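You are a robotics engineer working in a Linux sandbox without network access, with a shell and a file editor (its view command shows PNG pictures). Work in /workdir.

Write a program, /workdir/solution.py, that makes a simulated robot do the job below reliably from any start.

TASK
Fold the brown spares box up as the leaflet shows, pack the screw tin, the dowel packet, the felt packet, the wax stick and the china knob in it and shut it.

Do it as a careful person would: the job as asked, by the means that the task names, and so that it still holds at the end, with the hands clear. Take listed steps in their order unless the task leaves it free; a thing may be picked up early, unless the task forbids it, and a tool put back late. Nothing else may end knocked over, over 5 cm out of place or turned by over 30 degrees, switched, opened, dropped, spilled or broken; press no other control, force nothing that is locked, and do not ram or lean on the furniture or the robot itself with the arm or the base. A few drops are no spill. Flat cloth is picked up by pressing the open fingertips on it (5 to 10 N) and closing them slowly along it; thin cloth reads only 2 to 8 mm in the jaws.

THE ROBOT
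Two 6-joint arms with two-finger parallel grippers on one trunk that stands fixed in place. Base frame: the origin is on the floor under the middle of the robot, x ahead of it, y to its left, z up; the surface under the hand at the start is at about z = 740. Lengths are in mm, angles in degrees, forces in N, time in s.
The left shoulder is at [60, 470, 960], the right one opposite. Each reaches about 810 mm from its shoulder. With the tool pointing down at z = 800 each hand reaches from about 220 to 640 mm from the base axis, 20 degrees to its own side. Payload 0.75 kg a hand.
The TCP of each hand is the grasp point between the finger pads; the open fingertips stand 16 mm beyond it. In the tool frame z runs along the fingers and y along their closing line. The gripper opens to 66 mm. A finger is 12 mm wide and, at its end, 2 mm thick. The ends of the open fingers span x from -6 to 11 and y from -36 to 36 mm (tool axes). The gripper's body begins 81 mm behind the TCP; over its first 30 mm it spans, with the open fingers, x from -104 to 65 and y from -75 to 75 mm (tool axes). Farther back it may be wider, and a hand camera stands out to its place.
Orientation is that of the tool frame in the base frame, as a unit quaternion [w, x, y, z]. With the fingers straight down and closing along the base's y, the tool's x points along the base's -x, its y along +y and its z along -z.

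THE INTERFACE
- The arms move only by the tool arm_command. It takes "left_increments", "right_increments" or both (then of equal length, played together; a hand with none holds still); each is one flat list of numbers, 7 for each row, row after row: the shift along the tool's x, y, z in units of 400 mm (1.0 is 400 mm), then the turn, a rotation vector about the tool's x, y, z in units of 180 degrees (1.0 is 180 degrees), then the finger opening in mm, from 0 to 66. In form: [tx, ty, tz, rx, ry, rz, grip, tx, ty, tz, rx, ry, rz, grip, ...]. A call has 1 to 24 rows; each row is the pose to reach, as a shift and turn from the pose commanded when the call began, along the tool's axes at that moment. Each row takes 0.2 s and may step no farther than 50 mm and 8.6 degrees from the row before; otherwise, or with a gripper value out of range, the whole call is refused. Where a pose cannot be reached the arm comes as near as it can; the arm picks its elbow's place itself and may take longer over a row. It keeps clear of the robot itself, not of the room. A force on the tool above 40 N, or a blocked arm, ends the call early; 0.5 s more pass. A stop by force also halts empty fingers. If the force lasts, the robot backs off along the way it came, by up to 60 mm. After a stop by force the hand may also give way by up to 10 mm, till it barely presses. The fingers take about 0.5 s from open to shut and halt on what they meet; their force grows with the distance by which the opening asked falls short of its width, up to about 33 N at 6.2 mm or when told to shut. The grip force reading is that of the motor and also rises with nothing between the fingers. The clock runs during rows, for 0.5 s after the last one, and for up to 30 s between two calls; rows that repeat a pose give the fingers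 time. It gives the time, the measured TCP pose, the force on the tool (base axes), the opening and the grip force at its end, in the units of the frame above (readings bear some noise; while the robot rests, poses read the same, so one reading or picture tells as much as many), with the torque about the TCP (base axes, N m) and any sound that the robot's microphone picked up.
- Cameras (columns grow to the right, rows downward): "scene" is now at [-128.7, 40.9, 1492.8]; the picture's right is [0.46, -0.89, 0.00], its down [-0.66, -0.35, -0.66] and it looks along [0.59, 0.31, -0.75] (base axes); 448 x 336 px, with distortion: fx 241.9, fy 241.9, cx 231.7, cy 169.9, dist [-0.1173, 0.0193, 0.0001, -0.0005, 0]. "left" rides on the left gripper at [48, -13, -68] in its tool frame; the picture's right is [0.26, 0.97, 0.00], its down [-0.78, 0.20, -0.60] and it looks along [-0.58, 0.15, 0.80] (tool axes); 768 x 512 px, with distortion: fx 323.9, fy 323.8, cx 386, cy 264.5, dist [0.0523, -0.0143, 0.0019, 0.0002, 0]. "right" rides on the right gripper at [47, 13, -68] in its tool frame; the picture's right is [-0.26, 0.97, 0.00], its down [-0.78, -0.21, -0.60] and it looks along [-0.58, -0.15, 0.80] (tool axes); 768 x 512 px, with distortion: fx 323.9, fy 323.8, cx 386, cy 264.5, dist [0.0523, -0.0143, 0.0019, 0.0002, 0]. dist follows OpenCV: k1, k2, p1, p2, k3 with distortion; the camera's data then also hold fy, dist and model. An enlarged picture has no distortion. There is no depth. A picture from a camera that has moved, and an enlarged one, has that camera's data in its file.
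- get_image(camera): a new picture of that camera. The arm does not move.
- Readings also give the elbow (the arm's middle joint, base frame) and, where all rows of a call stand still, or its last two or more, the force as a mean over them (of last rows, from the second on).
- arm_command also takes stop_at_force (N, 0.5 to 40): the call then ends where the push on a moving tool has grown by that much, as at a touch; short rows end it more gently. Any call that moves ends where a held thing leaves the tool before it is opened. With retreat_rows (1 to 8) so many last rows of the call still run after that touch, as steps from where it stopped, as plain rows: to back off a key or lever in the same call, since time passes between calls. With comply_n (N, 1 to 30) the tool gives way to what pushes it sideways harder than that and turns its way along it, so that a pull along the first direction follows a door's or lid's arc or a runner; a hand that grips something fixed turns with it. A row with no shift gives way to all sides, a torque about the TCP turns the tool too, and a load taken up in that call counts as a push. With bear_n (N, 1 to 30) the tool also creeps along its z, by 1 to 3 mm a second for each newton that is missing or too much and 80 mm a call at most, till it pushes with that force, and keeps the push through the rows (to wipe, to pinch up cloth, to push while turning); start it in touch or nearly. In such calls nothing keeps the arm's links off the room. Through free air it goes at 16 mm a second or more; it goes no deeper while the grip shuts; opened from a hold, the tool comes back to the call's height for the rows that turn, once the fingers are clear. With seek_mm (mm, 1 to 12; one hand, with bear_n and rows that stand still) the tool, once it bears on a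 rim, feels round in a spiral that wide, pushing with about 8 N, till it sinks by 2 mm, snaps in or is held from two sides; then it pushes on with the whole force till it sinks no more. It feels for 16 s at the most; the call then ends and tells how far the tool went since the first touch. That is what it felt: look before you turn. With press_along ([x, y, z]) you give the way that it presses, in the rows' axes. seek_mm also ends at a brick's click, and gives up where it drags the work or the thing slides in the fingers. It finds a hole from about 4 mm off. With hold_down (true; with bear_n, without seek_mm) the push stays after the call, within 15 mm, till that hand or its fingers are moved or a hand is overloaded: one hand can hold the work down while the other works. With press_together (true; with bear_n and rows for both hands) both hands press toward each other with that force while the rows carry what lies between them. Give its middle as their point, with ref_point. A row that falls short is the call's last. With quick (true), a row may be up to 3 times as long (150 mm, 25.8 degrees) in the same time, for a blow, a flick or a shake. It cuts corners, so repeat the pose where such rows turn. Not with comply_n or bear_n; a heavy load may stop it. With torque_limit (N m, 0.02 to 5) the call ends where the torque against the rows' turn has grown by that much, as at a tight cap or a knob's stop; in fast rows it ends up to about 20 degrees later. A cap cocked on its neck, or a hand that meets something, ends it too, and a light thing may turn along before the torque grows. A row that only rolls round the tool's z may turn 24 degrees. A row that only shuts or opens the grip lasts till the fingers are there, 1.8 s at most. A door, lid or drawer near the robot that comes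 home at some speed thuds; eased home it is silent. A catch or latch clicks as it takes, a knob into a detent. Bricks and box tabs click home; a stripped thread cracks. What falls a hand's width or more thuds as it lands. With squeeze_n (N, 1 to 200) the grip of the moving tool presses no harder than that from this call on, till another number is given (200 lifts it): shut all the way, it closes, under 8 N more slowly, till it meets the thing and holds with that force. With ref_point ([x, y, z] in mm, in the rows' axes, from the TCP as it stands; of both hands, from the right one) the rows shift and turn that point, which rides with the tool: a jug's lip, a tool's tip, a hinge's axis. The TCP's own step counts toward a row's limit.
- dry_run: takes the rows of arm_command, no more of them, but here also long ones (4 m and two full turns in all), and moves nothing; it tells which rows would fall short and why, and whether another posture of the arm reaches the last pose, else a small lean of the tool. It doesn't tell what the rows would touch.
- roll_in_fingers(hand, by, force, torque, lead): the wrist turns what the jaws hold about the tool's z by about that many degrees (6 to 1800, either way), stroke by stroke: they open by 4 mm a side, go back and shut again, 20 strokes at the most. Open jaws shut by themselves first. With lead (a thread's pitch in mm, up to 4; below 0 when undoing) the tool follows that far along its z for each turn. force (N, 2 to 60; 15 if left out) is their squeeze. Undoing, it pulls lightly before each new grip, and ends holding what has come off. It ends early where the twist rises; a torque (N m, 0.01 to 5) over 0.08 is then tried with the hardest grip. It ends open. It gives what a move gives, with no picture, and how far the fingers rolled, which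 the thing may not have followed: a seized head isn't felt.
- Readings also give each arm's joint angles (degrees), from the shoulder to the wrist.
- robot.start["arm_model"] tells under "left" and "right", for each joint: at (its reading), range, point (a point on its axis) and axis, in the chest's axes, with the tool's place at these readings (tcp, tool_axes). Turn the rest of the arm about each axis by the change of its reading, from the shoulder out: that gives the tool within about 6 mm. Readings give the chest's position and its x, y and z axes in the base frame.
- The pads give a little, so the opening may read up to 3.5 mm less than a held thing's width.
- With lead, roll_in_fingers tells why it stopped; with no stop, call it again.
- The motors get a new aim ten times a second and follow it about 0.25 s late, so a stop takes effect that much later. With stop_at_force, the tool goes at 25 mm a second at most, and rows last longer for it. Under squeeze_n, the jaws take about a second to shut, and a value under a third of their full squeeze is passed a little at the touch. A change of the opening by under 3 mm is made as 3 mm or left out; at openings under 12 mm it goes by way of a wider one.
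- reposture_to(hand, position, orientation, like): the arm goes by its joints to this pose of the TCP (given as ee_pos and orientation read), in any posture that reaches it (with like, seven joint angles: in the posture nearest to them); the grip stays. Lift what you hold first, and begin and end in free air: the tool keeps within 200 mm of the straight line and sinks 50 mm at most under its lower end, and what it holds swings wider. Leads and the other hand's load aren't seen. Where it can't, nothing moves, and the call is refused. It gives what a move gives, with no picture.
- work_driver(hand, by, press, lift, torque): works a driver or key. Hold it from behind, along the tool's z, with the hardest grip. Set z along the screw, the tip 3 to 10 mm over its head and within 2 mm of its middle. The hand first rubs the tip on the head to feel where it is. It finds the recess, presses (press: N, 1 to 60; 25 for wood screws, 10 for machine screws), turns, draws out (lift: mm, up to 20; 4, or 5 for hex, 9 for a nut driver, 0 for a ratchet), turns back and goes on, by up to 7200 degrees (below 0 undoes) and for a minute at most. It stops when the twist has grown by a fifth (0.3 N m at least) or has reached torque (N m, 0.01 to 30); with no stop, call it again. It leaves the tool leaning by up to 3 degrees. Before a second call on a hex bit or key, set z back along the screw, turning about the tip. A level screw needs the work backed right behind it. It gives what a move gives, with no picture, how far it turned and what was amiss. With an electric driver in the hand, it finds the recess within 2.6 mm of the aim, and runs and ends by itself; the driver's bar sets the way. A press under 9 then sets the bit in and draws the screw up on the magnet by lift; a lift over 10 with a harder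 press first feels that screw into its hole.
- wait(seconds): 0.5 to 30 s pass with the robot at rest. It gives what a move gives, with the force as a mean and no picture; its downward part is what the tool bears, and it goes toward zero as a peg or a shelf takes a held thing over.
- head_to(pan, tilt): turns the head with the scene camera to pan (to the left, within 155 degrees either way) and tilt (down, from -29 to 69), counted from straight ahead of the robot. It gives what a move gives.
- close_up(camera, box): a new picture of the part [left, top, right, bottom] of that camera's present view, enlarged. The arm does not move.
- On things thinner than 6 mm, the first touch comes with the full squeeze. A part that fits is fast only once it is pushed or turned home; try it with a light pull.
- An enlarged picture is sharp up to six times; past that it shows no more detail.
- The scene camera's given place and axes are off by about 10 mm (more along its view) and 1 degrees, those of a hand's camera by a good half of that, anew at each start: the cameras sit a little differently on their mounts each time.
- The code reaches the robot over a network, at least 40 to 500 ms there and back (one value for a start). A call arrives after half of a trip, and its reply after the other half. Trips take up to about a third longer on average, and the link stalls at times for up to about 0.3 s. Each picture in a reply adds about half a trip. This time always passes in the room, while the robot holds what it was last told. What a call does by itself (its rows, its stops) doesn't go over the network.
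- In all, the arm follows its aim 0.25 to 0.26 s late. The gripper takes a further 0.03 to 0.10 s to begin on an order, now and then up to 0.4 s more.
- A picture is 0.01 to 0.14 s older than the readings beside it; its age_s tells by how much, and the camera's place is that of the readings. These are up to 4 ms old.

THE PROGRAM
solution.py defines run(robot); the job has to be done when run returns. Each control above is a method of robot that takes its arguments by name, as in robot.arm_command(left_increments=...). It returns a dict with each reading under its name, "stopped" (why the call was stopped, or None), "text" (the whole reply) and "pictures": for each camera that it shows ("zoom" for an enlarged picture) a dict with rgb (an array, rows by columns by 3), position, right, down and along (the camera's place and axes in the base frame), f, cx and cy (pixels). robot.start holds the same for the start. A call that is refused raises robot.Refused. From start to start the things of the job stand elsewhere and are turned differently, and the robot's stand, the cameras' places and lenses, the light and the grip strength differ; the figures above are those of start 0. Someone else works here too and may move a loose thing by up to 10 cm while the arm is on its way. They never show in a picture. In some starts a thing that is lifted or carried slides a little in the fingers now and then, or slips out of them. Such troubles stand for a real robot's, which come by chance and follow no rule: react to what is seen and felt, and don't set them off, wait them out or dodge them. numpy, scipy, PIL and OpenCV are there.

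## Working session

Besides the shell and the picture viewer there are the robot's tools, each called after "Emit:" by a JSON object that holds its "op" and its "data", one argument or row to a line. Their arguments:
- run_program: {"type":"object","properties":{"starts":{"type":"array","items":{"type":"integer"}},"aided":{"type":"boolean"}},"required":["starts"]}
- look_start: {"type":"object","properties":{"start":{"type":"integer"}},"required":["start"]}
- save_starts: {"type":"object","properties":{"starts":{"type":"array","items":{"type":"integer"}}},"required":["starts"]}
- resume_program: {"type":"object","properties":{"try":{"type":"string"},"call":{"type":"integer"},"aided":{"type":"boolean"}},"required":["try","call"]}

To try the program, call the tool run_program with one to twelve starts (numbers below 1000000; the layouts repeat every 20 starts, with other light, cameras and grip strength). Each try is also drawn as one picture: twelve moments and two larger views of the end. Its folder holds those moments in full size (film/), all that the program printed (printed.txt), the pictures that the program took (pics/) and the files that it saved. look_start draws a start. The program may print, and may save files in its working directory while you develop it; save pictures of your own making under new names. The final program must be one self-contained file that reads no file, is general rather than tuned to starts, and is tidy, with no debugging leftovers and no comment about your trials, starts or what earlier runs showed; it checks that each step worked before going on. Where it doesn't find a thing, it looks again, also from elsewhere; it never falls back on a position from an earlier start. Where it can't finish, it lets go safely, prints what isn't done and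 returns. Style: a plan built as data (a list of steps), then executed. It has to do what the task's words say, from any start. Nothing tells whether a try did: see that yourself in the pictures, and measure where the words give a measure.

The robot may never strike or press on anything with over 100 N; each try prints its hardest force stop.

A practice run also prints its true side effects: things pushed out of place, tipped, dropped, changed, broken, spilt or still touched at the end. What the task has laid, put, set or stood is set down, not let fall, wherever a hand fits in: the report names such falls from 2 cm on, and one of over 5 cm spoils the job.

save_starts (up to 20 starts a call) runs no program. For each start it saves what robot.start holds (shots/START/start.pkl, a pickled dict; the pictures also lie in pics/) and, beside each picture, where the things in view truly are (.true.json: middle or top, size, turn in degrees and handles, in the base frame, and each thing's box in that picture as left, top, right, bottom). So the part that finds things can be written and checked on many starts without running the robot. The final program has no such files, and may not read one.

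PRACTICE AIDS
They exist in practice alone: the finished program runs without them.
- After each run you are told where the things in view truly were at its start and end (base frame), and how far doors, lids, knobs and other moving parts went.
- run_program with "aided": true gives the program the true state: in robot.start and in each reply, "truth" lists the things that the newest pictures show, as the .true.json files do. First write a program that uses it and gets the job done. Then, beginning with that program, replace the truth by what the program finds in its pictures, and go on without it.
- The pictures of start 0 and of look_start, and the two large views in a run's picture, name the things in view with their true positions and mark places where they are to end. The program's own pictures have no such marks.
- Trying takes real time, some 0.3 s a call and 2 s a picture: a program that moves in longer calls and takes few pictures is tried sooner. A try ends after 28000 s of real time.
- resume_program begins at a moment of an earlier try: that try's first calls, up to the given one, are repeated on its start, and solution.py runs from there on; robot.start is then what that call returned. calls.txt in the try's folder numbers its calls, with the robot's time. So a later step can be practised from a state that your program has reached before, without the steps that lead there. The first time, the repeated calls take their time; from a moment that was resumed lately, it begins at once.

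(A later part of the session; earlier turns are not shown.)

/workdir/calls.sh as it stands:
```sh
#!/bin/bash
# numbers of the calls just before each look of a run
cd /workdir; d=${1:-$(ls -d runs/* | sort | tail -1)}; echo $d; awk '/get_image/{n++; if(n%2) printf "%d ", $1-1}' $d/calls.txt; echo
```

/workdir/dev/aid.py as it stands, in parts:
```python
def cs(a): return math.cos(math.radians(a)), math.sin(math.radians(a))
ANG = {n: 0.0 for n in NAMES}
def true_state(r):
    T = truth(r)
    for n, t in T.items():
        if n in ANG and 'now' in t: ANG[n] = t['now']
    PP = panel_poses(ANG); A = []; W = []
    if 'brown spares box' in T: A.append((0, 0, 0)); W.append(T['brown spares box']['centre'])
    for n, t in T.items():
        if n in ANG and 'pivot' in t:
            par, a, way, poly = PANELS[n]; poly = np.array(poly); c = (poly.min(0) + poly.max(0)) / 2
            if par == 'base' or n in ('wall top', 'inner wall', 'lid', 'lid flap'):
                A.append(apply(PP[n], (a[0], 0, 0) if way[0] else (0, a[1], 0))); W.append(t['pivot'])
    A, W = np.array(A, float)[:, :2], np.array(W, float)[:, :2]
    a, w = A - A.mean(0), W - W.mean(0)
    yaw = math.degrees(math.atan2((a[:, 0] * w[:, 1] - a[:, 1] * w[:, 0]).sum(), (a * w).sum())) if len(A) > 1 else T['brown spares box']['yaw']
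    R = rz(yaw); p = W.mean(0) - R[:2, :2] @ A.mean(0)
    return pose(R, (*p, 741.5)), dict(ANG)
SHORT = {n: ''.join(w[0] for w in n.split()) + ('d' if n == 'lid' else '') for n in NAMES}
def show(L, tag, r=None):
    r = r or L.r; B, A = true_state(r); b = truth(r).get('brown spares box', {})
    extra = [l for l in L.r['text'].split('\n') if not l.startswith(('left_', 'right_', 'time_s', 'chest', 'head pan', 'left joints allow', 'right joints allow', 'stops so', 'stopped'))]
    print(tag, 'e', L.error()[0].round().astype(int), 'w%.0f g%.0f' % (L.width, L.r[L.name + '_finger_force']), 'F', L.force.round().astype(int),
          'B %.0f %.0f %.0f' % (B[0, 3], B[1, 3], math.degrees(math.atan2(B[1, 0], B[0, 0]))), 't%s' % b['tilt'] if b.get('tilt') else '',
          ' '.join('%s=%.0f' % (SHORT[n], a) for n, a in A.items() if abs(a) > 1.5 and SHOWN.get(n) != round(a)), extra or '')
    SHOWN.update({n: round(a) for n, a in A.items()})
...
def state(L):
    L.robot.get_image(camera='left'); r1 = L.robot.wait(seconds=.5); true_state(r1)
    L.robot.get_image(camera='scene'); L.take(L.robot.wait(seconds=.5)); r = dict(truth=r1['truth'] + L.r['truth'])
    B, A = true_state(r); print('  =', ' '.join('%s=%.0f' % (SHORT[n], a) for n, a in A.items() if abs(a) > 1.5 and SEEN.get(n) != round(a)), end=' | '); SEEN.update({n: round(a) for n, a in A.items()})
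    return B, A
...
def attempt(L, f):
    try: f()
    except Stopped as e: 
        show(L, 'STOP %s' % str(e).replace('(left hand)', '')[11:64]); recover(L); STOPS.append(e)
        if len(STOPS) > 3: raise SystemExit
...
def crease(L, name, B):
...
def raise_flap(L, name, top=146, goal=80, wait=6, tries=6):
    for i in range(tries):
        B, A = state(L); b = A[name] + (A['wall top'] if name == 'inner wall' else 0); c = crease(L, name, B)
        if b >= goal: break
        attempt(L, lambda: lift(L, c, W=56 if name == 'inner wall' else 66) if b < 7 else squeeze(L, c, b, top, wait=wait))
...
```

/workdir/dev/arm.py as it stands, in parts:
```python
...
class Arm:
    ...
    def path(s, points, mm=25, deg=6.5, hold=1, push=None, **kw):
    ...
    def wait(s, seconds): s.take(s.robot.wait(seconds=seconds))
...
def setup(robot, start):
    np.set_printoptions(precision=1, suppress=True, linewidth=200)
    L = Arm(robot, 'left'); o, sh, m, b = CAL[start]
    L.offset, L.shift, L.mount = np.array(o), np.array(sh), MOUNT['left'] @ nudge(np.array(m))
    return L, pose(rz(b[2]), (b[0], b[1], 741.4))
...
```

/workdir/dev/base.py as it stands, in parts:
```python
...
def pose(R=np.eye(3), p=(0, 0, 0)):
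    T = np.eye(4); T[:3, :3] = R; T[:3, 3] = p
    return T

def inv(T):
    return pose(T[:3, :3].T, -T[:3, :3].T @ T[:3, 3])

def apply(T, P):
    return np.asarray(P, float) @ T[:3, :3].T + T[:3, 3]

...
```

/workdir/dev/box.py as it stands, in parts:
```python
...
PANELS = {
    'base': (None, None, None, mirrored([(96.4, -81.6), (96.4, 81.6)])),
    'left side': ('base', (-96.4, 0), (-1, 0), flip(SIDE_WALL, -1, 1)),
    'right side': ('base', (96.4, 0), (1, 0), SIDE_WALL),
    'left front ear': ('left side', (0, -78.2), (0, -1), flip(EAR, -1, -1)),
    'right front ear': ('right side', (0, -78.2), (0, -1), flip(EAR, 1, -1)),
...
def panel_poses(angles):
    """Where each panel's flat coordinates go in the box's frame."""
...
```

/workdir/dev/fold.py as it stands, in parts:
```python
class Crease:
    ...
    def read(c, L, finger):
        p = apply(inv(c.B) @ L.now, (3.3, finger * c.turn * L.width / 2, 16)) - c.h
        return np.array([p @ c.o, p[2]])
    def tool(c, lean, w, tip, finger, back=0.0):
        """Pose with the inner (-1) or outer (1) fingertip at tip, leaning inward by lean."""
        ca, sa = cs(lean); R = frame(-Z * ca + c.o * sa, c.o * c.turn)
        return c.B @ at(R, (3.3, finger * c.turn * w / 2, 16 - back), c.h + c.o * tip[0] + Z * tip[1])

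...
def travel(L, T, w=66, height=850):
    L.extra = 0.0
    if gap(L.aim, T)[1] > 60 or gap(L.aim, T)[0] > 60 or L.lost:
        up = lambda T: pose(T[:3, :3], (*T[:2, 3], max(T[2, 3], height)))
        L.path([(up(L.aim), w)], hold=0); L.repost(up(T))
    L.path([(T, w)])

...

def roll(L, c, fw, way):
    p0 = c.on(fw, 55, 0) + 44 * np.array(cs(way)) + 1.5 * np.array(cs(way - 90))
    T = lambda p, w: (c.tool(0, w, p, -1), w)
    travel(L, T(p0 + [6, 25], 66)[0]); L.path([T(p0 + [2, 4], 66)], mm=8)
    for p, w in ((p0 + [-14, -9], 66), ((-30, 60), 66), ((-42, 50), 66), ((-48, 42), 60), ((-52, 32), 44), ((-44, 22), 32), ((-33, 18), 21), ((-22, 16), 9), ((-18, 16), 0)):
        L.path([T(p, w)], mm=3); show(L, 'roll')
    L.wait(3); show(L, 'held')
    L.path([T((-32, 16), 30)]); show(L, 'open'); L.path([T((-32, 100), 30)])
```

Emit:
{"op": "resume_program", "data": {
  "try": "036_start1",
  "call": 300,
  "aided": true
}}

```text
start 1: the program ran to its end; ended at 688 s after 117 calls; force stops 0; side effects: none; picture: runs/040_start1/film.png
truly, at the start (base frame, mm): brown spares box middle [451.0, 396.0, 741.0], turned 6.0 degrees; screw tin middle [453.0, 96.0, 753.0], turned -96.0 degrees; brown spares box inside top [451.0, 397.0, 743.0], turned 6.0 degrees; dowel packet middle [359.0, 80.0, 753.0], turned -90.0 degrees; felt packet middle [442.0, 12.0, 752.0], turned -104.0 degrees; wax stick middle [347.0, -35.0, 752.0], turned -101.0 degrees; china knob middle [437.0, -66.0, 756.0], turned -96.0 degrees; flat grey tray middle [399.0, 18.0, 745.0], turned -96.0 degrees; brown spares box inner wall middle [469.0, 226.0, 741.0], turned to -0.0 degrees (shut 90.0, open 0.0); brown spares box left front ear middle [339.0, 276.0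, 741.0], turned to -0.0 degrees (shut 90.0, open 0.0); brown spares box wall top middle [466.0, 256.0, 741.0], turned to -0.0 degrees (shut 90.0, open 0.0); brown spares box left side middle [328.0, 383.0, 741.0], turned to 0.0 degrees (shut 90.0, open 0.0); brown spares box front wall middle [463.0, 287.0, 741.0], turned to -0.0 degrees (shut 90.0, open 0.0); brown spares box left back ear middle [317.0, 490.0, 741.0], turned to 0.0 degrees (shut 90.0, open 0.0)
truly, at the end (base frame, mm): brown spares box middle [413.0, 412.0, 742.0], turned 5.0 degrees; screw tin middle [453.0, 96.0, 753.0], turned -96.0 degrees; brown spares box inside top [413.0, 414.0, 743.0], turned 5.0 degrees; dowel packet middle [359.0, 80.0, 753.0], turned -90.0 degrees; felt packet middle [442.0, 12.0, 752.0], turned -104.0 degrees; wax stick middle [347.0, -35.0, 752.0], turned -101.0 degrees; china knob middle [437.0, -66.0, 756.0], turned -96.0 degrees; brown spares box inner wall middle [426.0, 267.0, 769.0], turned to 84.1 degrees (shut 90.0, open 0.0); brown spares box wall top middle [426.0, 273.0, 742.0], turned to 0.8 degrees (shut 90.0, open 0.0); brown spares box front wall middle [423.0, 303.0, 742.0], turned to 0.0 degrees (shut 90.0, open 0.0); brown spares box left front ear middle [349.0, 324.0, 773.0], turned to 81.7 degrees (shut 90.0, open 0.0); brown spares box right front ear middle [492.0, 337.0, 773.0], turned to 82.3 degrees (shut 90.0, open 0.0); brown spares box left side middle [313.0, 403.0, 769.0], turned to 81.3 degrees (shut 90.0, open 0.0); brown spares box right side middle [513.0, 421.0, 769.0], turned to 81.4 degrees (shut 90.0, open 0.0); brown spares box left back ear middle [335.0, 485.0, 773.0], turned to 88.5 degrees (shut 90.0, open 0.0); brown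 spares box right back ear middle [478.0, 497.0, 773.0], turned to 89.8 degrees (shut 90.0, open 0.0)
truly, parts that move: brown spares box inner wall turns from 90 (shut) to 0 (open) degrees: -0 at the start, -0 to 147.6 on the way, 84.1 at the end; brown spares box left front ear turns from 90 (shut) to 0 (open) degrees: -0 at the start, -0 to 81.7 on the way, 81.7 at the end; brown spares box wall top turns from 90 (shut) to 0 (open) degrees: -0 at the start, -0.1 to 11.9 on the way, 0.8 at the end; brown spares box left side turns from 90 (shut) to 0 (open) degrees: 0 at the start, 0 to 92 on the way, 81.3 at the end; brown spares box front wall turns from 90 (shut) to 0 (open) degrees: -0 at the start, -0.1 to -0 on the way, 0 at the end; brown spares box left back ear turns from 90 (shut) to 0 (open) degrees: 0 at the start, 0 to 88.6 on the way, 88.5 at the end; brown spares box right back ear turns from 90 (shut) to 0 (open) degrees: 90.1 at the start, 89.8 to 90.1 on the way, 89.8 at the end; brown spares box back wall turns from 90 (shut) to 0 (open) degrees: 0 at the start, 0 to 0 on the way, -0 at the end
  = ls=67 rs=68 lfe=82 rfe=82 lbe=89 rbe=90 | sq93 e [-2  0  1] w55 g9 F [-10  -1  22] B 424 397 5  ls=92 rs=68 lfe=82 rfe=82 lbe=89 rbe=90 
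  = ls=82 | sq93 e [0 1 1] w53 g6 F [ 7  1 17] B 421 397 6  ls=81 rs=92 
  = ls=81 rs=81 lbe=88 | lifted e [-1 -2  1] w50 g6 F [ 1 -4 15] B 418 401 5  rs=81 lbe=88 wt=8 iw=37 
  = iw=16 | sq70 e [ 0 -2  1] w55 g5 F [ 4 -7 19] B 416 407 5  wt=7 iw=60 
  = iw=30 | sq122 e [ 0 -1  0] w18 g0 F [ 5 -6 17] B 414 410 5  wt=9 iw=117 
  = iw=66 | sq146 e [-1 -1  0] w20 g0 F [ 5 -4 19] B 414 411 5  wt=6 iw=148 
  = iw=84 |   =  |
```

```bash
cd /workdir && python3 - <<'E'
s=open('dev/fold.py').read()
a=s.index('def roll(')
s=s[:a]+'''def roll(L, c, fw, h, x=28):
    on = lambda fw, h: 61.8 * np.array(cs(fw)) + x * np.array(cs(fw + h)) + 1.4 * np.array(cs(fw + h - 90))
    T = lambda p, w: (c.tool(0, w, p, -1), w)
    travel(L, T(on(fw, h) + [8, 28], 66)[0]); L.path([T(on(fw, h) + [0, 4], 66)], mm=8)
    for p, w in ((on(fw, 100), 66), (on(65, 102), 66), (on(75, 102), 60), (on(83, 104), 48), (on(91, 108), 33), ((-24, 46), 27), ((-22, 36), 24), ((-20, 26), 22), ((-14, 20), 15), ((-8, 18), 9), ((-6, 16), 0)):
        L.path([T(p, w)], mm=2.5); show(L, 'r')
    L.wait(3); show(L, 'held')
    L.path([T((-18, 16), 30)]); show(L, 'open'); L.path([T((-18, 100), 30)])
'''
open('dev/fold.py','w').write(s)
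E
cat > dev/e1.py <<'E'
def run(robot):
    L,B=setup(robot,1); L.lost=True
    raise_flap(L,'front wall',93,50,4,4)
    B,A=state(L); c=crease(L,'front wall',B)
    attempt(L,lambda:roll(L,c,A['front wall'],A['wall top']+A['inner wall']))
    state(L)
E
./b.sh base.py kin.py vis.py box.py arm.py aid.py fold.py e1.py; ./calls.sh; tail -3 runs/040_start1/calls.txt | cut -c1-100
```

```text
runs/040_start1
1 18 30 43 56 69 73 90 102 115 132 147 170 193 214 234 252 275 296 300 316 332 357 373 392 409 413 
415 686.2 s wait
416 686.3 s get_image
417 687.5 s wait
```

Emit:
{"op": "resume_program", "data": {
  "try": "040_start1",
  "call": 409,
  "aided": true
}}

```text
start 1: the program ran to its end; ended at 798 s after 79 calls; force stops 1, the hardest at 42 N; side effects: none; picture: runs/041_start1/film.png
truly, at the start (base frame, mm): brown spares box middle [451.0, 396.0, 741.0], turned 6.0 degrees; screw tin middle [453.0, 96.0, 753.0], turned -96.0 degrees; brown spares box inside top [451.0, 397.0, 743.0], turned 6.0 degrees; dowel packet middle [359.0, 80.0, 753.0], turned -90.0 degrees; felt packet middle [442.0, 12.0, 752.0], turned -104.0 degrees; wax stick middle [347.0, -35.0, 752.0], turned -101.0 degrees; china knob middle [437.0, -66.0, 756.0], turned -96.0 degrees; flat grey tray middle [399.0, 18.0, 745.0], turned -96.0 degrees; brown spares box inner wall middle [469.0, 226.0, 741.0], turned to -0.0 degrees (shut 90.0, open 0.0); brown spares box left front ear middle [339.0, 276.0, 741.0], turned to -0.0 degrees (shut 90.0, open 0.0); brown spares box wall top middle [466.0, 256.0, 741.0], turned to -0.0 degrees (shut 90.0, open 0.0); brown spares box left side middle [328.0, 383.0, 741.0], turned to 0.0 degrees (shut 90.0, open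 0.0); brown spares box front wall middle [463.0, 287.0, 741.0], turned to -0.0 degrees (shut 90.0, open 0.0); brown spares box left back ear middle [317.0, 490.0, 741.0], turned to 0.0 degrees (shut 90.0, open 0.0)
truly, at the end (base frame, mm): brown spares box middle [410.0, 440.0, 742.0], turned 4.0 degrees; screw tin middle [453.0, 96.0, 753.0], turned -96.0 degrees; brown spares box inside top [410.0, 442.0, 743.0], turned 4.0 degrees; dowel packet middle [359.0, 80.0, 753.0], turned -90.0 degrees; felt packet middle [442.0, 12.0, 752.0], turned -104.0 degrees; wax stick middle [347.0, -35.0, 752.0], turned -101.0 degrees; china knob middle [437.0, -66.0, 756.0], turned -96.0 degrees; brown spares box inner wall middle [418.0, 343.0, 809.0], turned to 85.1 degrees (shut 90.0, open 0.0); brown spares box wall top middle [419.0, 324.0, 788.0], turned to 1.4 degrees (shut 90.0, open 0.0); brown spares box left front ear middle [345.0, 353.0, 773.0], turned to 82.2 degrees (shut 90.0, open 0.0); brown spares box left side middle [310.0, 432.0, 769.0], turned to 81.5 degrees (shut 90.0, open 0.0); brown spares box right side middle [511.0, 448.0, 769.0], turned to 81.4 degrees (shut 90.0, open 0.0); brown spares box left back ear middle [333.0, 514.0, 773.0], turned to 88.3 degrees (shut 90.0, open 0.0); brown spares box right back ear middle [476.0, 524.0, 773.0], turned to 89.6 degrees (shut 90.0, open 0.0); flat grey tray middle [399.0, 18.0, 745.0], turned -96.0 degrees; brown spares box back wall middle [402.0, 549.0, 742.0], turned to -0.0 degrees (shut 90.0, open 0.0)
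truly, parts that move: brown spares box inner wall turns from 90 (shut) to 0 (open) degrees: -0 at the start, -0 to 147.6 on the way, 85.1 at the end; brown spares box left front ear turns from 90 (shut) to 0 (open) degrees: -0 at the start, -0 to 119.2 on the way, 82.2 at the end; brown spares box wall top turns from 90 (shut) to 0 (open) degrees: -0 at the start, -0.1 to 11.9 on the way, 1.4 at the end; brown spares box left side turns from 90 (shut) to 0 (open) degrees: 0 at the start, 0 to 92 on the way, 81.5 at the end; brown spares box front wall turns from 90 (shut) to 0 (open) degrees: -0 at the start, -0.1 to 95.4 on the way, 53.3 at the end; brown spares box left back ear turns from 90 (shut) to 0 (open) degrees: 0 at the start, 0 to 88.6 on the way, 88.3 at the end; brown spares box right back ear turns from 90 (shut) to 0 (open) degrees: 90.1 at the start, 89.6 to 90.1 on the way, 89.6 at the end; brown spares box back wall turns from 90 (shut) to 0 (open) degrees: 0 at the start, 0 to 0 on the way, -0 at the end
  = ls=81 rs=81 lfe=82 rfe=82 lbe=88 rbe=90 iw=84 | lifted e [ 0 -2  0] w60 g6 F [ 4 -5 15] B 413 417 5  ls=81 rs=81 lfe=82 rfe=82 lbe=88 rbe=90 fw=44 wt=3 iw=89 
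  = fw=20 iw=85 | sq68 e [ 0 -1  1] w58 g4 F [ 2 -4 20] B 412 420 5  ls=80 rs=80 lfe=85 rfe=85 fw=70 iw=84 
  = ls=80 rs=80 rfe=83 fw=36 iw=84 | sq92 e [-1  0  1] w46 g0 F [ 0 -2 21] B 410 427 5  ls=76 rs=77 lfe=118 rfe=121 fw=95 wt=3 iw=81 
  = ls=76 rs=77 fw=53 iw=81 |   =  | r e [2 0 1] w66 g0 F [ 1 -1  2] B 409 431 5  lfe=82 rfe=83 fw=47 wt=2 iw=103 
r e [1 0 1] w66 g0 F [ 2 -2  2] B 409 433 5  lfe=86 fw=55 iw=104 
r e [ 2 -2  2] w60 g0 F [ 3 -3  1] B 409 435 5  lfe=94 rfe=92 fw=61 iw=103 
r e [ 2 -2  4] w48 g0 F [ 2 -2  3] B 409 435 5  ls=78 rs=78 lfe=106 rfe=103 fw=68 
r e [ 2 -2  7] w33 g0 F [ 1 -2  8] B 409 435 4  ls=81 rs=82 lfe=116 rfe=113 fw=75 iw=104 
r e [ 2 -1 15] w30 g6 F [-11   4  30] B 409 435 4  ls=82 lfe=114 rfe=111 fw=74 
STOP row 6 : the force on the tool passed its limit at 42  e [0 0 0] w24 g0 F [0 1 6] B 411 435 5  ls=90 rs=90 lfe=93 rfe=90 fw=63 wt=4 iw=114 
  = ls=82 rs=81 iw=85 |
```

```bash
cd /workdir && python3 - <<'E'
s=open('dev/fold.py').read()
a=s.index('def roll(')
s=s[:a]+'''def roll(L, c, fw, h, x=30):
    on = lambda fw, h: 61.8 * np.array(cs(fw)) + x * np.array(cs(fw + h)) + 1.4 * np.array(cs(fw + h - 90))
    T = lambda p, w: (c.tool(0, w, p, -1), w)
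    travel(L, T(on(fw, h) + [8, 28], 66)[0]); L.path([T(on(fw, h) + [0, 4], 66)], mm=8)
    for p, w in (((5, 58), 66), ((-19, 58), 60), ((-49, 55), 45), ((-54, 59), 45), ((-70, 54), 45), ((-74, 58), 45), ((-88, 52), 40)):
        L.path([T(p, w)], mm=2.5); show(L, 'r')
    for z, w in ((49, 30), (42, 26), (34, 23), (26, 20), (20, 14), (18, 8), (16, 0)):
        L.path([T((-62 - max(w, 8), z), w)], mm=2.5); show(L, 'd')
    L.wait(3); show(L, 'held')
    L.path([T((-80, 16), 30)]); show(L, 'open'); L.path([T((-80, 100), 30)])
'''
open('dev/fold.py','w').write(s)
E
cat > dev/e1.py <<'E'
def run(robot):
    L,B=setup(robot,1); L.lost=True
    B,A=state(L); c=crease(L,'front wall',B)
    attempt(L,lambda:roll(L,c,A['front wall'],A['wall top']+A['inner wall']))
    state(L)
E
./b.sh base.py kin.py vis.py box.py arm.py aid.py fold.py e1.py; ./calls.sh
```

```text
runs/041_start1
1 18 30 43 56 69 73 90 102 115 132 147 170 193 214 234 252 275 296 300 316 332 357 373 392 409 434 450 466 470 484 
```

Emit:
{"op": "resume_program", "data": {
  "try": "041_start1",
  "call": 484,
  "aided": true
}}

```text
start 1: the program ran to its end; ended at 829 s after 22 calls; force stops 2, the hardest at 47 N; side effects: none; picture: runs/042_start1/film.png
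truly, at the start (base frame, mm): brown spares box middle [451.0, 396.0, 741.0], turned 6.0 degrees; screw tin middle [453.0, 96.0, 753.0], turned -96.0 degrees; brown spares box inside top [451.0, 397.0, 743.0], turned 6.0 degrees; dowel packet middle [359.0, 80.0, 753.0], turned -90.0 degrees; felt packet middle [442.0, 12.0, 752.0], turned -104.0 degrees; wax stick middle [347.0, -35.0, 752.0], turned -101.0 degrees; china knob middle [437.0, -66.0, 756.0], turned -96.0 degrees; flat grey tray middle [399.0, 18.0, 745.0], turned -96.0 degrees; brown spares box inner wall middle [469.0, 226.0, 741.0], turned to -0.0 degrees (shut 90.0, open 0.0); brown spares box left front ear middle [339.0, 276.0, 741.0], turned to -0.0 degrees (shut 90.0, open 0.0); brown spares box wall top middle [466.0, 256.0, 741.0], turned to -0.0 degrees (shut 90.0, open 0.0); brown spares box left side middle [328.0, 383.0, 741.0], turned to 0.0 degrees (shut 90.0, open 0.0); brown spares box front wall middle [463.0, 287.0, 741.0], turned to -0.0 degrees (shut 90.0, open 0.0); brown spares box left back ear middle [317.0, 490.0, 741.0], turned to 0.0 degrees (shut 90.0, open 0.0)
truly, at the end (base frame, mm): brown spares box middle [411.0, 480.0, 741.0], turned 4.0 degrees; screw tin middle [453.0, 96.0, 753.0], turned -96.0 degrees; brown spares box inside top [411.0, 481.0, 743.0], turned 4.0 degrees; dowel packet middle [359.0, 80.0, 753.0], turned -90.0 degrees; felt packet middle [442.0, 12.0, 752.0], turned -104.0 degrees; wax stick middle [347.0, -35.0, 752.0], turned -101.0 degrees; china knob middle [437.0, -66.0, 756.0], turned -96.0 degrees; brown spares box inner wall middle [418.0, 382.0, 809.0], turned to 85.1 degrees (shut 90.0, open 0.0); brown spares box wall top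 middle [420.0, 363.0, 789.0], turned to 1.5 degrees (shut 90.0, open 0.0); brown spares box front wall middle [418.0, 382.0, 764.0], turned to 53.3 degrees (shut 90.0, open 0.0); brown spares box left front ear middle [346.0, 392.0, 773.0], turned to 82.2 degrees (shut 90.0, open 0.0); brown spares box right front ear middle [489.0, 403.0, 773.0], turned to 82.8 degrees (shut 90.0, open 0.0); brown spares box left side middle [311.0, 472.0, 769.0], turned to 81.5 degrees (shut 90.0, open 0.0); brown spares box right side middle [511.0, 487.0, 769.0], turned to 81.4 degrees (shut 90.0, open 0.0); brown spares box left back ear middle [334.0, 553.0, 773.0], turned to 88.2 degrees (shut 90.0, open 0.0); brown spares box right back ear middle [477.0, 563.0, 773.0], turned to 89.6 degrees (shut 90.0, open 0.0)
truly, parts that move: brown spares box inner wall turns from 90 (shut) to 0 (open) degrees: -0 at the start, -0 to 114.3 on the way, 85.1 at the end; brown spares box left front ear turns from 90 (shut) to 0 (open) degrees: -0 at the start, -0 to 119.2 on the way, 82.2 at the end; brown spares box wall top turns from 90 (shut) to 0 (open) degrees: -0 at the start, -0 to 6.2 on the way, 1.5 at the end; brown spares box left side turns from 90 (shut) to 0 (open) degrees: 0 at the start, 0 to 90.1 on the way, 81.5 at the end; brown spares box front wall turns from 90 (shut) to 0 (open) degrees: -0 at the start, -0 to 95.4 on the way, 53.3 at the end; brown spares box left back ear turns from 90 (shut) to 0 (open) degrees: 0 at the start, 0 to 88.5 on the way, 88.2 at the end; brown spares box right front ear turns from 90 (shut) to 0 (open) degrees: 82.3 at the start, 82.2 to 122.1 on the way, 82.8 at the end; brown spares box right side turns from 90 (shut) to 0 (open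) degrees: 81.4 at the start, 77.1 to 90 on the way, 81.4 at the end
  = ls=82 rs=81 lfe=82 rfe=83 lbe=88 rbe=90 fw=53 iw=85 | r e [ 1 -2  3] w66 g0 F [ 0 -2  9] B 410 440 4  ls=82 rs=81 lfe=82 rfe=83 lbe=88 rbe=90 fw=53 wt=3 iw=107 
r e [ 2 -2  3] w59 g0 F [ 3 -2  2] B 410 448 4  rs=82 lfe=98 rfe=99 fw=66 iw=106 
r e [ 3 -1  3] w46 g0 F [ 3 -2  1] B 410 463 4  ls=85 rs=86 lfe=108 rfe=109 fw=77 
r e [ 1 -1  2] w46 g0 F [ 3 -3 -1] B 409 465 4  ls=83 rs=83 lfe=87 rfe=88 fw=72 iw=105 
r e [ 3 -6  7] w47 g1 F [-3 -4 20] B 410 471 4  rfe=89 fw=73 iw=104 
r e [ 1 -1  3] w44 g0 F [ 3 -1  0] B 409 478 4  ls=82 rs=82 lfe=86 rfe=88 
r e [ 3 -6  9] w40 g1 F [-6 -3 25] B 410 479 4  ls=84 rs=84 lfe=100 rfe=100 fw=81 iw=103 
d e [ 4 -7 10] w31 g3 F [-6 -6 27] B 410 479 4  ls=88 rs=88 lfe=114 rfe=110 fw=91 wt=6 iw=101 
STOP row 4 : the force on the tool passed its limit at 47  e [0 0 0] w26 g0 F [1 0 3] B 411 480 4  ls=84 rs=86 lfe=90 rfe=90 fw=90 wt=5 iw=103 
  =  |
```

```bash
cd /workdir && python3 - <<'E'
s=open('dev/fold.py').read()
a=s.index('def roll(')
s=s[:a]+'''def roll(L, c, fw, h, x=41):
    on = lambda fw, h: 61.8 * np.array(cs(fw)) + x * np.array(cs(fw + h)) + 1.4 * np.array(cs(fw + h - 90))
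    T = lambda p, w, a=-30: (c.tool(a, w, p, -1), w)
    travel(L, T(on(fw, h) + [8, 28], 66)[0]); L.path([T(on(fw, h) + [0, 4], 66)], mm=8)
    for p, w in (((-2, 60), 60), ((-4, 56), 42), ((-42, 51), 42), ((-46, 61), 42), ((-50, 52), 42), ((-68, 45), 42)):
        L.path([T(p, w)], mm=2.5); show(L, 'r')
    s = -32
    for z, x, a in ((38, 29, -22), (30, 22, -12), (24, 16, -5), (18, 9, 0), (16, 0, 0)):
        s -= 2; L.path([T((s - max(x, 8), z), x / cs(a)[0], a)], mm=2.5, deg=2); show(L, 'd')
    L.wait(3); show(L, 'held')
    L.path([T((s - 20, 16), 30, 0)]); show(L, 'open'); L.path([T((s - 20, 100), 30, 0)])
'''
open('dev/fold.py','w').write(s)
E
./b.sh base.py kin.py vis.py box.py arm.py aid.py fold.py e1.py
```

```text
(no output)
```

Emit:
{"op": "resume_program", "data": {
  "try": "041_start1",
  "call": 484,
  "aided": true
}}

```text
start 1: the program ran to its end; ended at 841 s after 27 calls; force stops 0; side effects: none; picture: runs/043_start1/film.png
truly, at the start (base frame, mm): brown spares box middle [451.0, 396.0, 741.0], turned 6.0 degrees; screw tin middle [453.0, 96.0, 753.0], turned -96.0 degrees; brown spares box inside top [451.0, 397.0, 743.0], turned 6.0 degrees; dowel packet middle [359.0, 80.0, 753.0], turned -90.0 degrees; felt packet middle [442.0, 12.0, 752.0], turned -104.0 degrees; wax stick middle [347.0, -35.0, 752.0], turned -101.0 degrees; china knob middle [437.0, -66.0, 756.0], turned -96.0 degrees; flat grey tray middle [399.0, 18.0, 745.0], turned -96.0 degrees; brown spares box inner wall middle [469.0, 226.0, 741.0], turned to -0.0 degrees (shut 90.0, open 0.0); brown spares box left front ear middle [339.0, 276.0, 741.0], turned to -0.0 degrees (shut 90.0, open 0.0); brown spares box wall top middle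 [466.0, 256.0, 741.0], turned to -0.0 degrees (shut 90.0, open 0.0); brown spares box left side middle [328.0, 383.0, 741.0], turned to 0.0 degrees (shut 90.0, open 0.0); brown spares box front wall middle [463.0, 287.0, 741.0], turned to -0.0 degrees (shut 90.0, open 0.0); brown spares box left back ear middle [317.0, 490.0, 741.0], turned to 0.0 degrees (shut 90.0, open 0.0)
truly, at the end (base frame, mm): brown spares box middle [405.0, 576.0, 742.0], turned 3.0 degrees; screw tin middle [453.0, 96.0, 753.0], turned -96.0 degrees; brown spares box inside top [405.0, 578.0, 743.0], turned 3.0 degrees; dowel packet middle [359.0, 80.0, 753.0], turned -90.0 degrees; felt packet middle [442.0, 12.0, 752.0], turned -104.0 degrees; wax stick middle [347.0, -35.0, 752.0], turned -101.0 degrees; china knob middle [437.0, -66.0, 756.0], turned -96.0 degrees; brown spares box inner wall middle [411.0, 451.0, 796.0], turned to 84.7 degrees (shut 90.0, open 0.0); brown spares box wall top middle [411.0, 443.0, 769.0], turned to 1.5 degrees (shut 90.0, open 0.0); brown spares box front wall middle [410.0, 470.0, 755.0], turned to 28.2 degrees (shut 90.0, open 0.0); brown spares box left front ear middle [337.0, 487.0, 773.0], turned to 74.7 degrees (shut 90.0, open 0.0); brown spares box left side middle [304.0, 571.0, 769.0], turned to 81.4 degrees (shut 90.0, open 0.0); brown spares box right side middle [505.0, 581.0, 769.0], turned to 81.3 degrees (shut 90.0, open 0.0); brown spares box left back ear middle [329.0, 651.0, 774.0], turned to 88.2 degrees (shut 90.0, open 0.0); brown spares box right back ear middle [472.0, 658.0, 774.0], turned to 89.6 degrees (shut 90.0, open 0.0); flat grey tray middle [399.0, 18.0, 745.0], turned -96.0 degrees
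truly, parts that move: brown spares box inner wall turns from 90 (shut) to 0 (open) degrees: -0 at the start, -0 to 120 on the way, 84.7 at the end; brown spares box left front ear turns from 90 (shut) to 0 (open) degrees: -0 at the start, -0 to 82.2 on the way, 74.7 at the end; brown spares box wall top turns from 90 (shut) to 0 (open) degrees: -0 at the start, -0 to 3.1 on the way, 1.5 at the end; brown spares box left side turns from 90 (shut) to 0 (open) degrees: 0 at the start, 0 to 82.1 on the way, 81.4 at the end; brown spares box front wall turns from 90 (shut) to 0 (open) degrees: -0 at the start, -0 to 28.2 on the way, 28.2 at the end; brown spares box left back ear turns from 90 (shut) to 0 (open) degrees: 0 at the start, 0 to 88.3 on the way, 88.2 at the end; brown spares box right side turns from 90 (shut) to 0 (open) degrees: 81.4 at the start, 81.3 to 81.4 on the way, 81.3 at the end; brown spares box right back ear turns from 90 (shut) to 0 (open) degrees: 89.6 at the start, 89.6 to 89.6 on the way, 89.6 at the end
  = ls=82 rs=81 lfe=82 lbe=88 rbe=90 iw=85 | r e [1 0 1] w60 g0 F [ 3 -3  0] B 408 483 4  ls=81 rs=81 lfe=82 lbe=88 rbe=90 wt=2 iw=88 
r e [1 0 1] w42 g0 F [ 3 -3  0] B 408 488 4  iw=91 
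r e [ 2 -1  3] w42 g0 F [ 3 -5  1] B 407 517 4  wt=3 iw=110 
r e [ 0 -1  0] w42 g0 F [ 3 -2 -2] B 406 522 4  wt=2 iw=93 
r e [ 0 -1  3] w43 g1 F [-2 -3  9] B 405 523 4  ls=82 lfe=81 iw=110 
r e [ 2 -3  4] w42 g0 F [ 3 -3  4] B 407 546 3  lfe=76 wt=3 iw=112 
d e [ 2 -1  3] w31 g0 F [ 2 -2  2] B 407 550 3  lfe=75 iw=117 
d e [ 1 -2  2] w23 g0 F [ 3 -2  1] B 407 550 3  iw=120 
d e [1 0 1] w16 g0 F [ 2 -1 -1] B 406 562 3  wt=2 iw=90 
d e [0 0 0] w10 g0 F [1 0 1] B 406 563 3  iw=85 
d e [1 0 0] w0 g17 F [0 0 1] B 406 563 3   
held e [ 0  0 -1] w0 g17 F [ 0 -1  1] B 406 563 3   
open e [ 0  0 -1] w30 g0 F [-2  0  2] B 405 578 3  ls=81 
  = ls=81 lfe=75 fw=28 |
```

```bash
cd /workdir && cat > dev/e1.py <<'E'
def run(robot):
    L,B=setup(robot,1); L.lost=True; ANG['front wall']=53
    B,A=state(L); show(L,'s'); c=crease(L,'front wall',B)
    attempt(L,lambda:roll(L,c,A['front wall'],A['wall top']+A['inner wall']))
    state(L)
E
./b.sh base.py kin.py vis.py box.py arm.py aid.py fold.py e1.py; ls runs/042_start1/pics runs/043_start1/pics; python3 mont.py v/m.png 2 600 $(ls runs/042_start1/pics/*left.png | head -1) $(ls runs/043_start1/pics/*left.png | head -1)
```

```text
runs/042_start1/pics:
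545_left.json
545_left.png
547_scene.json
547_scene.png
563_left.json
563_left.png
565_scene.json
565_scene.png

runs/043_start1/pics:
545_left.json
545_left.png
547_scene.json
547_scene.png
568_left.json
568_left.png
571_scene.json
571_scene.png
```

View /workdir/v/m.png

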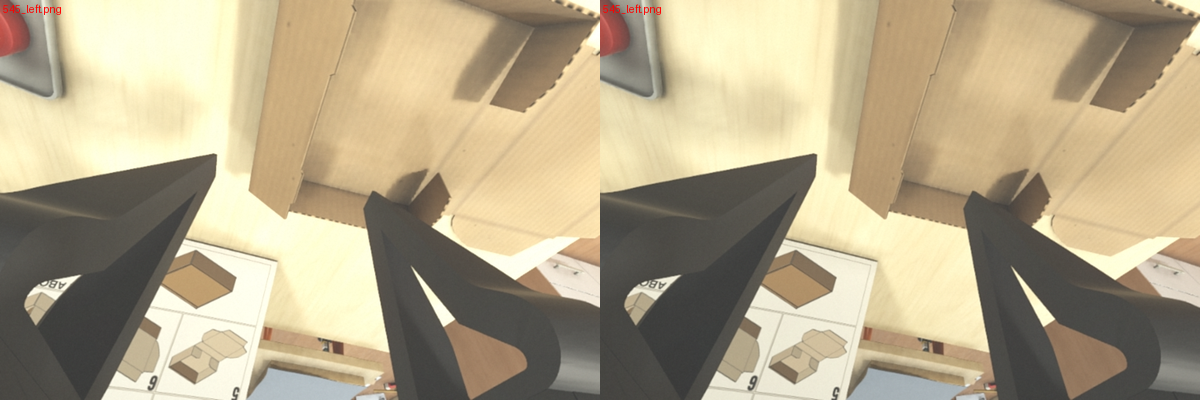

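Emit:
{"op": "resume_program", "data": {
  "try": "041_start1",
  "call": 484,
  "aided": true
}}

```text
start 1: the program ran to its end; ended at 830 s after 22 calls; force stops 1, the hardest at 45 N; side effects: none; picture: runs/044_start1/film.png
truly, at the start (base frame, mm): brown spares box middle [451.0, 396.0, 741.0], turned 6.0 degrees; screw tin middle [453.0, 96.0, 753.0], turned -96.0 degrees; brown spares box inside top [451.0, 397.0, 743.0], turned 6.0 degrees; dowel packet middle [359.0, 80.0, 753.0], turned -90.0 degrees; felt packet middle [442.0, 12.0, 752.0], turned -104.0 degrees; wax stick middle [347.0, -35.0, 752.0], turned -101.0 degrees; china knob middle [437.0, -66.0, 756.0], turned -96.0 degrees; flat grey tray middle [399.0, 18.0, 745.0], turned -96.0 degrees; brown spares box inner wall middle [469.0, 226.0, 741.0], turned to -0.0 degrees (shut 90.0, open 0.0); brown spares box left front ear middle [339.0, 276.0, 741.0], turned to -0.0 degrees (shut 90.0, open 0.0); brown spares box wall top middle [466.0, 256.0, 741.0], turned to -0.0 degrees (shut 90.0, open 0.0); brown spares box left side middle [328.0, 383.0, 741.0], turned to 0.0 degrees (shut 90.0, open 0.0); brown spares box front wall middle [463.0, 287.0, 741.0], turned to -0.0 degrees (shut 90.0, open 0.0); brown spares box left back ear middle [317.0, 490.0, 741.0], turned to 0.0 degrees (shut 90.0, open 0.0)
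truly, at the end (base frame, mm): brown spares box middle [413.0, 480.0, 742.0], turned 5.0 degrees; screw tin middle [453.0, 96.0, 753.0], turned -96.0 degrees; brown spares box inside top [413.0, 482.0, 743.0], turned 5.0 degrees; dowel packet middle [359.0, 80.0, 753.0], turned -90.0 degrees; felt packet middle [442.0, 12.0, 752.0], turned -104.0 degrees; wax stick middle [347.0, -35.0, 752.0], turned -101.0 degrees; china knob middle [437.0, -66.0, 756.0], turned -96.0 degrees; brown spares box inner wall middle [421.0, 383.0, 809.0], turned to 85.1 degrees (shut 90.0, open 0.0); brown spares box wall top middle [423.0, 364.0, 789.0], turned to 1.6 degrees (shut 90.0, open 0.0); brown spares box left front ear middle [348.0, 392.0, 773.0], turned to 82.2 degrees (shut 90.0, open 0.0); brown spares box left side middle [313.0, 471.0, 769.0], turned to 81.5 degrees (shut 90.0, open 0.0); brown spares box right side middle [513.0, 488.0, 769.0], turned to 81.4 degrees (shut 90.0, open 0.0); brown spares box left back ear middle [335.0, 553.0, 773.0], turned to 88.2 degrees (shut 90.0, open 0.0); brown spares box right back ear middle [478.0, 564.0, 773.0], turned to 89.5 degrees (shut 90.0, open 0.0); brown spares box back wall middle [404.0, 589.0, 741.0], turned to -0.0 degrees (shut 90.0, open 0.0); flat grey tray middle [399.0, 18.0, 745.0], turned -96.0 degrees
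truly, parts that move: brown spares box inner wall turns from 90 (shut) to 0 (open) degrees: -0 at the start, -0 to 117.2 on the way, 85.1 at the end; brown spares box left front ear turns from 90 (shut) to 0 (open) degrees: -0 at the start, -0 to 116.9 on the way, 82.2 at the end; brown spares box wall top turns from 90 (shut) to 0 (open) degrees: -0 at the start, -0.2 to 3.3 on the way, 1.6 at the end; brown spares box left side turns from 90 (shut) to 0 (open) degrees: 0 at the start, 0 to 88.7 on the way, 81.5 at the end; brown spares box front wall turns from 90 (shut) to 0 (open) degrees: -0 at the start, -0 to -0 on the way, -0 at the end; brown spares box left back ear turns from 90 (shut) to 0 (open) degrees: 0 at the start, 0 to 88.3 on the way, 88.2 at the end; brown spares box right side turns from 90 (shut) to 0 (open) degrees: 81.4 at the start, 81.4 to 92.1 on the way, 81.4 at the end; brown spares box right back ear turns from 90 (shut) to 0 (open) degrees: 89.6 at the start, 89.5 to 89.6 on the way, 89.5 at the end
  = ls=82 rs=81 lfe=82 lbe=88 rbe=90 fw=53 iw=85 | s e [1 0 1] w66 g0 F [ 0  0 -2] B 410 440 4  ls=82 rs=81 lfe=82 lbe=88 rbe=90 fw=53 iw=85 
r e [ 0 -1  2] w60 g1 F [ 0 -2  6] B 410 440 4  lfe=83 wt=2 iw=108 
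r e [ 1 -2  6] w43 g1 F [ 1 -3  6] B 411 441 4  rs=82 lfe=86 wt=3 iw=109 
r e [ 3 -3  5] w42 g1 F [ 2 -4  4] B 411 459 4  ls=89 rs=89 lfe=117 iw=108 
r e [1 0 0] w42 g1 F [ 3 -3 -2] B 409 473 4  ls=84 rs=84 lfe=88 iw=107 
r e [1 1 3] w43 g2 F [-1  0  8] B 409 475 4  ls=88 rs=88 lfe=93 iw=112 
r e [ 3 -3  5] w43 g3 F [ 2 -4  5] B 410 483 4  ls=89 rs=92 lfe=95 iw=113 
d e [ 3 -1 10] w40 g22 F [-2 -2 14] B 410 484 4  ls=88 lfe=92 iw=117 
d e [ 4  0 17] w39 g19 F [-8  0 26] B 411 484 4  ls=87 lfe=89 
STOP row 5 : the force on the tool passed its limit at 45  e [0 0 0] w40 g2 F [-1  1  0] B 412 484 4  ls=86 rs=89 wt=3 iw=115 
  = wt=2 |
```

```bash
cd /workdir && python3 - <<'E'
s=open('dev/aid.py').read()
a=s.index("    PP = panel_poses(ANG); A = []"); b=s.index("    A, W = np.array(A, float)")
s=s[:a]+'''    PP = panel_poses(ANG); A = []; W = []
    if 'brown spares box' in T: A.append((0, 0, 0)); W.append(T['brown spares box']['centre'])
    for n, t in T.items():
        if n in ANG and 'pivot' in t:
            par, a, way, poly = PANELS[n]; chain_ = []
            while par != 'base': chain_.append(par); par = PANELS[par][0]
            if all(p in T for p in chain_) and 'ear' not in n and 'wing' not in n:
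                A.append(apply(PP[n], (a[0], 0, 0) if way[0] else (0, a[1], 0))); W.append(t['pivot'])
'''+s[b:]
s=s.replace("    return pose(R, (*p, 741.5)), dict(ANG)",'''    B = pose(R, (*p, 741.5))
    for hidden, child in (('front wall', 'wall top'), ('front wall', 'inner wall'), ('back wall', 'lid')):
        if hidden not in T and child in T:
            q = apply(inv(B), T[child]['pivot']); ANG[hidden] = math.degrees(math.atan2(q[2], abs(q[1]) - 81.6))
            if child == 'inner wall': ANG[hidden] -= math.degrees(math.atan2(6.8 * cs(ANG['wall top'])[1], 55 + 6.8 * cs(ANG['wall top'])[0]))
    return B, dict(ANG)''')
open('dev/aid.py','w').write(s)
s=open('dev/fold.py').read()
a=s.index('def roll(')
s=s[:a]+'''def roll(L, c, fw, h, x=29):
    on = lambda fw, h: 61.8 * np.array(cs(fw)) + x * np.array(cs(fw + h)) + 1.4 * np.array(cs(fw + h - 90))
    T = lambda p, w, a=0: (c.tool(a, w, p, -1), w)
    travel(L, T(on(fw, h) + [8, 28], 66)[0]); L.path([T(on(fw, h) + [0, 4], 66)], mm=8)
    for p in ((5, 56), (-15, 52), (-40, 50), (-40, 57), (-43, 48), (-63, 43), (-63, 50), (-66, 42), (-78, 38)):
        L.path([T(p, 66)], mm=2.5); show(L, 'r')
    s = -40
    for z, x, a in ((34, 34, 0), (30, 24, 0), (24, 16, 0), (18, 9, 0), (16, 0, 0)):
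        s -= 2; L.path([T((s - max(x, 8), z), x / cs(a)[0], a)], mm=2.5, deg=2); show(L, 'd')
    L.wait(3); show(L, 'held')
    L.path([T((s - 20, 16), 30, 0)]); show(L, 'open'); L.path([T((s - 20, 100), 30, 0)])
'''
open('dev/fold.py','w').write(s)
E
./b.sh base.py kin.py vis.py box.py arm.py aid.py fold.py e1.py
```

```text
(no output)
```

Emit:
{"op": "resume_program", "data": {
  "try": "041_start1",
  "call": 484,
  "aided": true
}}

```text
start 1: the program ran to its end; ended at 839 s after 29 calls; force stops 0; side effects: none; picture: runs/045_start1/film.png
truly, at the start (base frame, mm): brown spares box middle [451.0, 396.0, 741.0], turned 6.0 degrees; screw tin middle [453.0, 96.0, 753.0], turned -96.0 degrees; brown spares box inside top [451.0, 397.0, 743.0], turned 6.0 degrees; dowel packet middle [359.0, 80.0, 753.0], turned -90.0 degrees; felt packet middle [442.0, 12.0, 752.0], turned -104.0 degrees; wax stick middle [347.0, -35.0, 752.0], turned -101.0 degrees; china knob middle [437.0, -66.0, 756.0], turned -96.0 degrees; flat grey tray middle [399.0, 18.0, 745.0], turned -96.0 degrees; brown spares box inner wall middle [469.0, 226.0, 741.0], turned to -0.0 degrees (shut 90.0, open 0.0); brown spares box left front ear middle [339.0, 276.0, 741.0], turned to -0.0 degrees (shut 90.0, open 0.0); brown spares box wall top middle [466.0, 256.0, 741.0], turned to -0.0 degrees (shut 90.0, open 0.0); brown spares box left side middle [328.0, 383.0, 741.0], turned to 0.0 degrees (shut 90.0, open 0.0); brown spares box front wall middle [463.0, 287.0, 741.0], turned to -0.0 degrees (shut 90.0, open 0.0); brown spares box left back ear middle [317.0, 490.0, 741.0], turned to 0.0 degrees (shut 90.0, open 0.0)
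truly, at the end (base frame, mm): brown spares box middle [404.0, 528.0, 742.0], turned 5.0 degrees; screw tin middle [453.0, 96.0, 753.0], turned -96.0 degrees; brown spares box inside top [404.0, 530.0, 743.0], turned 5.0 degrees; dowel packet middle [359.0, 80.0, 753.0], turned -90.0 degrees; felt packet middle [442.0, 12.0, 752.0], turned -104.0 degrees; wax stick middle [347.0, -35.0, 752.0], turned -101.0 degrees; china knob middle [437.0, -66.0, 756.0], turned -96.0 degrees; brown spares box inner wall middle [414.0, 410.0, 809.0], turned to 66.8 degrees (shut 90.0, open 0.0); brown spares box wall top middle [414.0, 403.0, 781.0], turned to -0.6 degrees (shut 90.0, open 0.0); brown spares box front wall middle [412.0, 426.0, 760.0], turned to 42.1 degrees (shut 90.0, open 0.0); brown spares box left front ear middle [339.0, 440.0, 773.0], turned to 81.7 degrees (shut 90.0, open 0.0); brown spares box right front ear middle [482.0, 452.0, 773.0], turned to 82.3 degrees (shut 90.0, open 0.0); brown spares box left side middle [304.0, 520.0, 769.0], turned to 81.3 degrees (shut 90.0, open 0.0); brown spares box right side middle [504.0, 536.0, 769.0], turned to 81.3 degrees (shut 90.0, open 0.0); brown spares box left back ear middle [326.0, 601.0, 773.0], turned to 88.1 degrees (shut 90.0, open 0.0); brown spares box right back ear middle [469.0, 612.0, 773.0], turned to 89.5 degrees (shut 90.0, open 0.0)
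truly, parts that move: brown spares box inner wall turns from 90 (shut) to 0 (open) degrees: -0 at the start, -0 to 107.8 on the way, 66.8 at the end; brown spares box left front ear turns from 90 (shut) to 0 (open) degrees: -0 at the start, -0 to 109.9 on the way, 81.7 at the end; brown spares box wall top turns from 90 (shut) to 0 (open) degrees: -0 at the start, -1.5 to 11.4 on the way, -0.6 at the end; brown spares box left side turns from 90 (shut) to 0 (open) degrees: 0 at the start, 0 to 84.9 on the way, 81.3 at the end; brown spares box front wall turns from 90 (shut) to 0 (open) degrees: -0 at the start, -0 to 42.1 on the way, 42.1 at the end; brown spares box left back ear turns from 90 (shut) to 0 (open) degrees: 0 at the start, 0 to 88.3 on the way, 88.1 at the end; brown spares box right side turns from 90 (shut) to 0 (open) degrees: 81.4 at the start, 81.3 to 84.9 on the way, 81.3 at the end; brown spares box right back ear turns from 90 (shut) to 0 (open) degrees: 89.6 at the start, 89.5 to 89.6 on the way, 89.5 at the end
  = ls=82 rs=81 lfe=82 lbe=88 rbe=90 fw=53 iw=85 | s e [1 0 1] w66 g0 F [ 0  0 -2] B 410 440 4  ls=82 rs=81 lfe=82 lbe=88 rbe=90 fw=53 iw=85 
r e [ 2 -3  4] w66 g0 F [-1 -3 15] B 410 440 4  lfe=81 fw=52 wt=3 iw=108 
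r e [ 2 -2  8] w66 g0 F [ 0 -2  7] B 411 441 4  ls=85 rs=85 lfe=110 fw=72 
r e [ 1 -1  3] w66 g0 F [ 4 -2  1] B 411 441 5  ls=84 rs=83 lfe=90 fw=83 iw=107 
r e [1 0 1] w66 g0 F [-1  0  0] B 411 442 5  ls=83 lfe=87 fw=77 iw=104 
r e [0 0 1] w66 g0 F [ 0 -1  2] B 410 451 4  ls=82 rs=81 lfe=83 fw=58 iw=85 
r e [0 0 0] w66 g0 F [ 3  0 -2] B 408 474 4  ls=81 lfe=82 fw=56 
r e [ 0  1 -1] w66 g0 F [-1  0 -2] B 408 475 4  fw=55 
r e [0 0 1] w66 g0 F [ 1 -1  1] B 408 478 4  fw=53 
r e [ 1  1 -1] w66 g0 F [1 0 1] B 407 489 4   
d e [ 0  0 -1] w34 g1 F [ 0 -1  1] B 404 518 4  fw=54 iw=82 
d e [-3  1 -1] w24 g0 F [-1  0  1] B 403 526 4  fw=50 iw=74 
d e [-2  0  2] w18 g6 F [-4  0 10] B 403 529 5  fw=43 wt=3 iw=68 
d e [-1  0  7] w17 g22 F [-7  0 22] B 403 528 4  fw=41 wt=10 iw=64 
d e [ 0 -5  9] w17 g22 F [-8 -5 29] B 403 528 4  wt=11 
held e [ 0 -5  9] w18 g22 F [-7 -5 27] B 404 529 4   
open e [0 0 0] w30 g0 F [-3  1  3] B 404 528 5  fw=38 iw=67 
  = ls=81 rfe=82 fw=42 iw=67 |
```

```bash
cd /workdir && python3 - <<'E'
s=open('dev/fold.py').read()
a=s.index('    for p in ((5, 56)')
s=s[:a]+'''    for p, w in (((5, 56), 66), ((-15, 52), 66), ((-29, 50), 48), ((-30, 44), 33), ((-27, 36), 27), ((-22, 29), 20), ((-17, 23), 14), ((-12, 18), 8), ((-8, 16), 0)):
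        L.path([T(p, w)], mm=2.5); show(L, 'r')
    L.wait(3); show(L, 'held')
    L.path([T((-23, 16), 30, 0)]); show(L, 'open'); L.path([T((-23, 100), 30, 0)])
'''
open('dev/fold.py','w').write(s)
E
./b.sh base.py kin.py vis.py box.py arm.py aid.py fold.py e1.py
```

```text
(no output)
```

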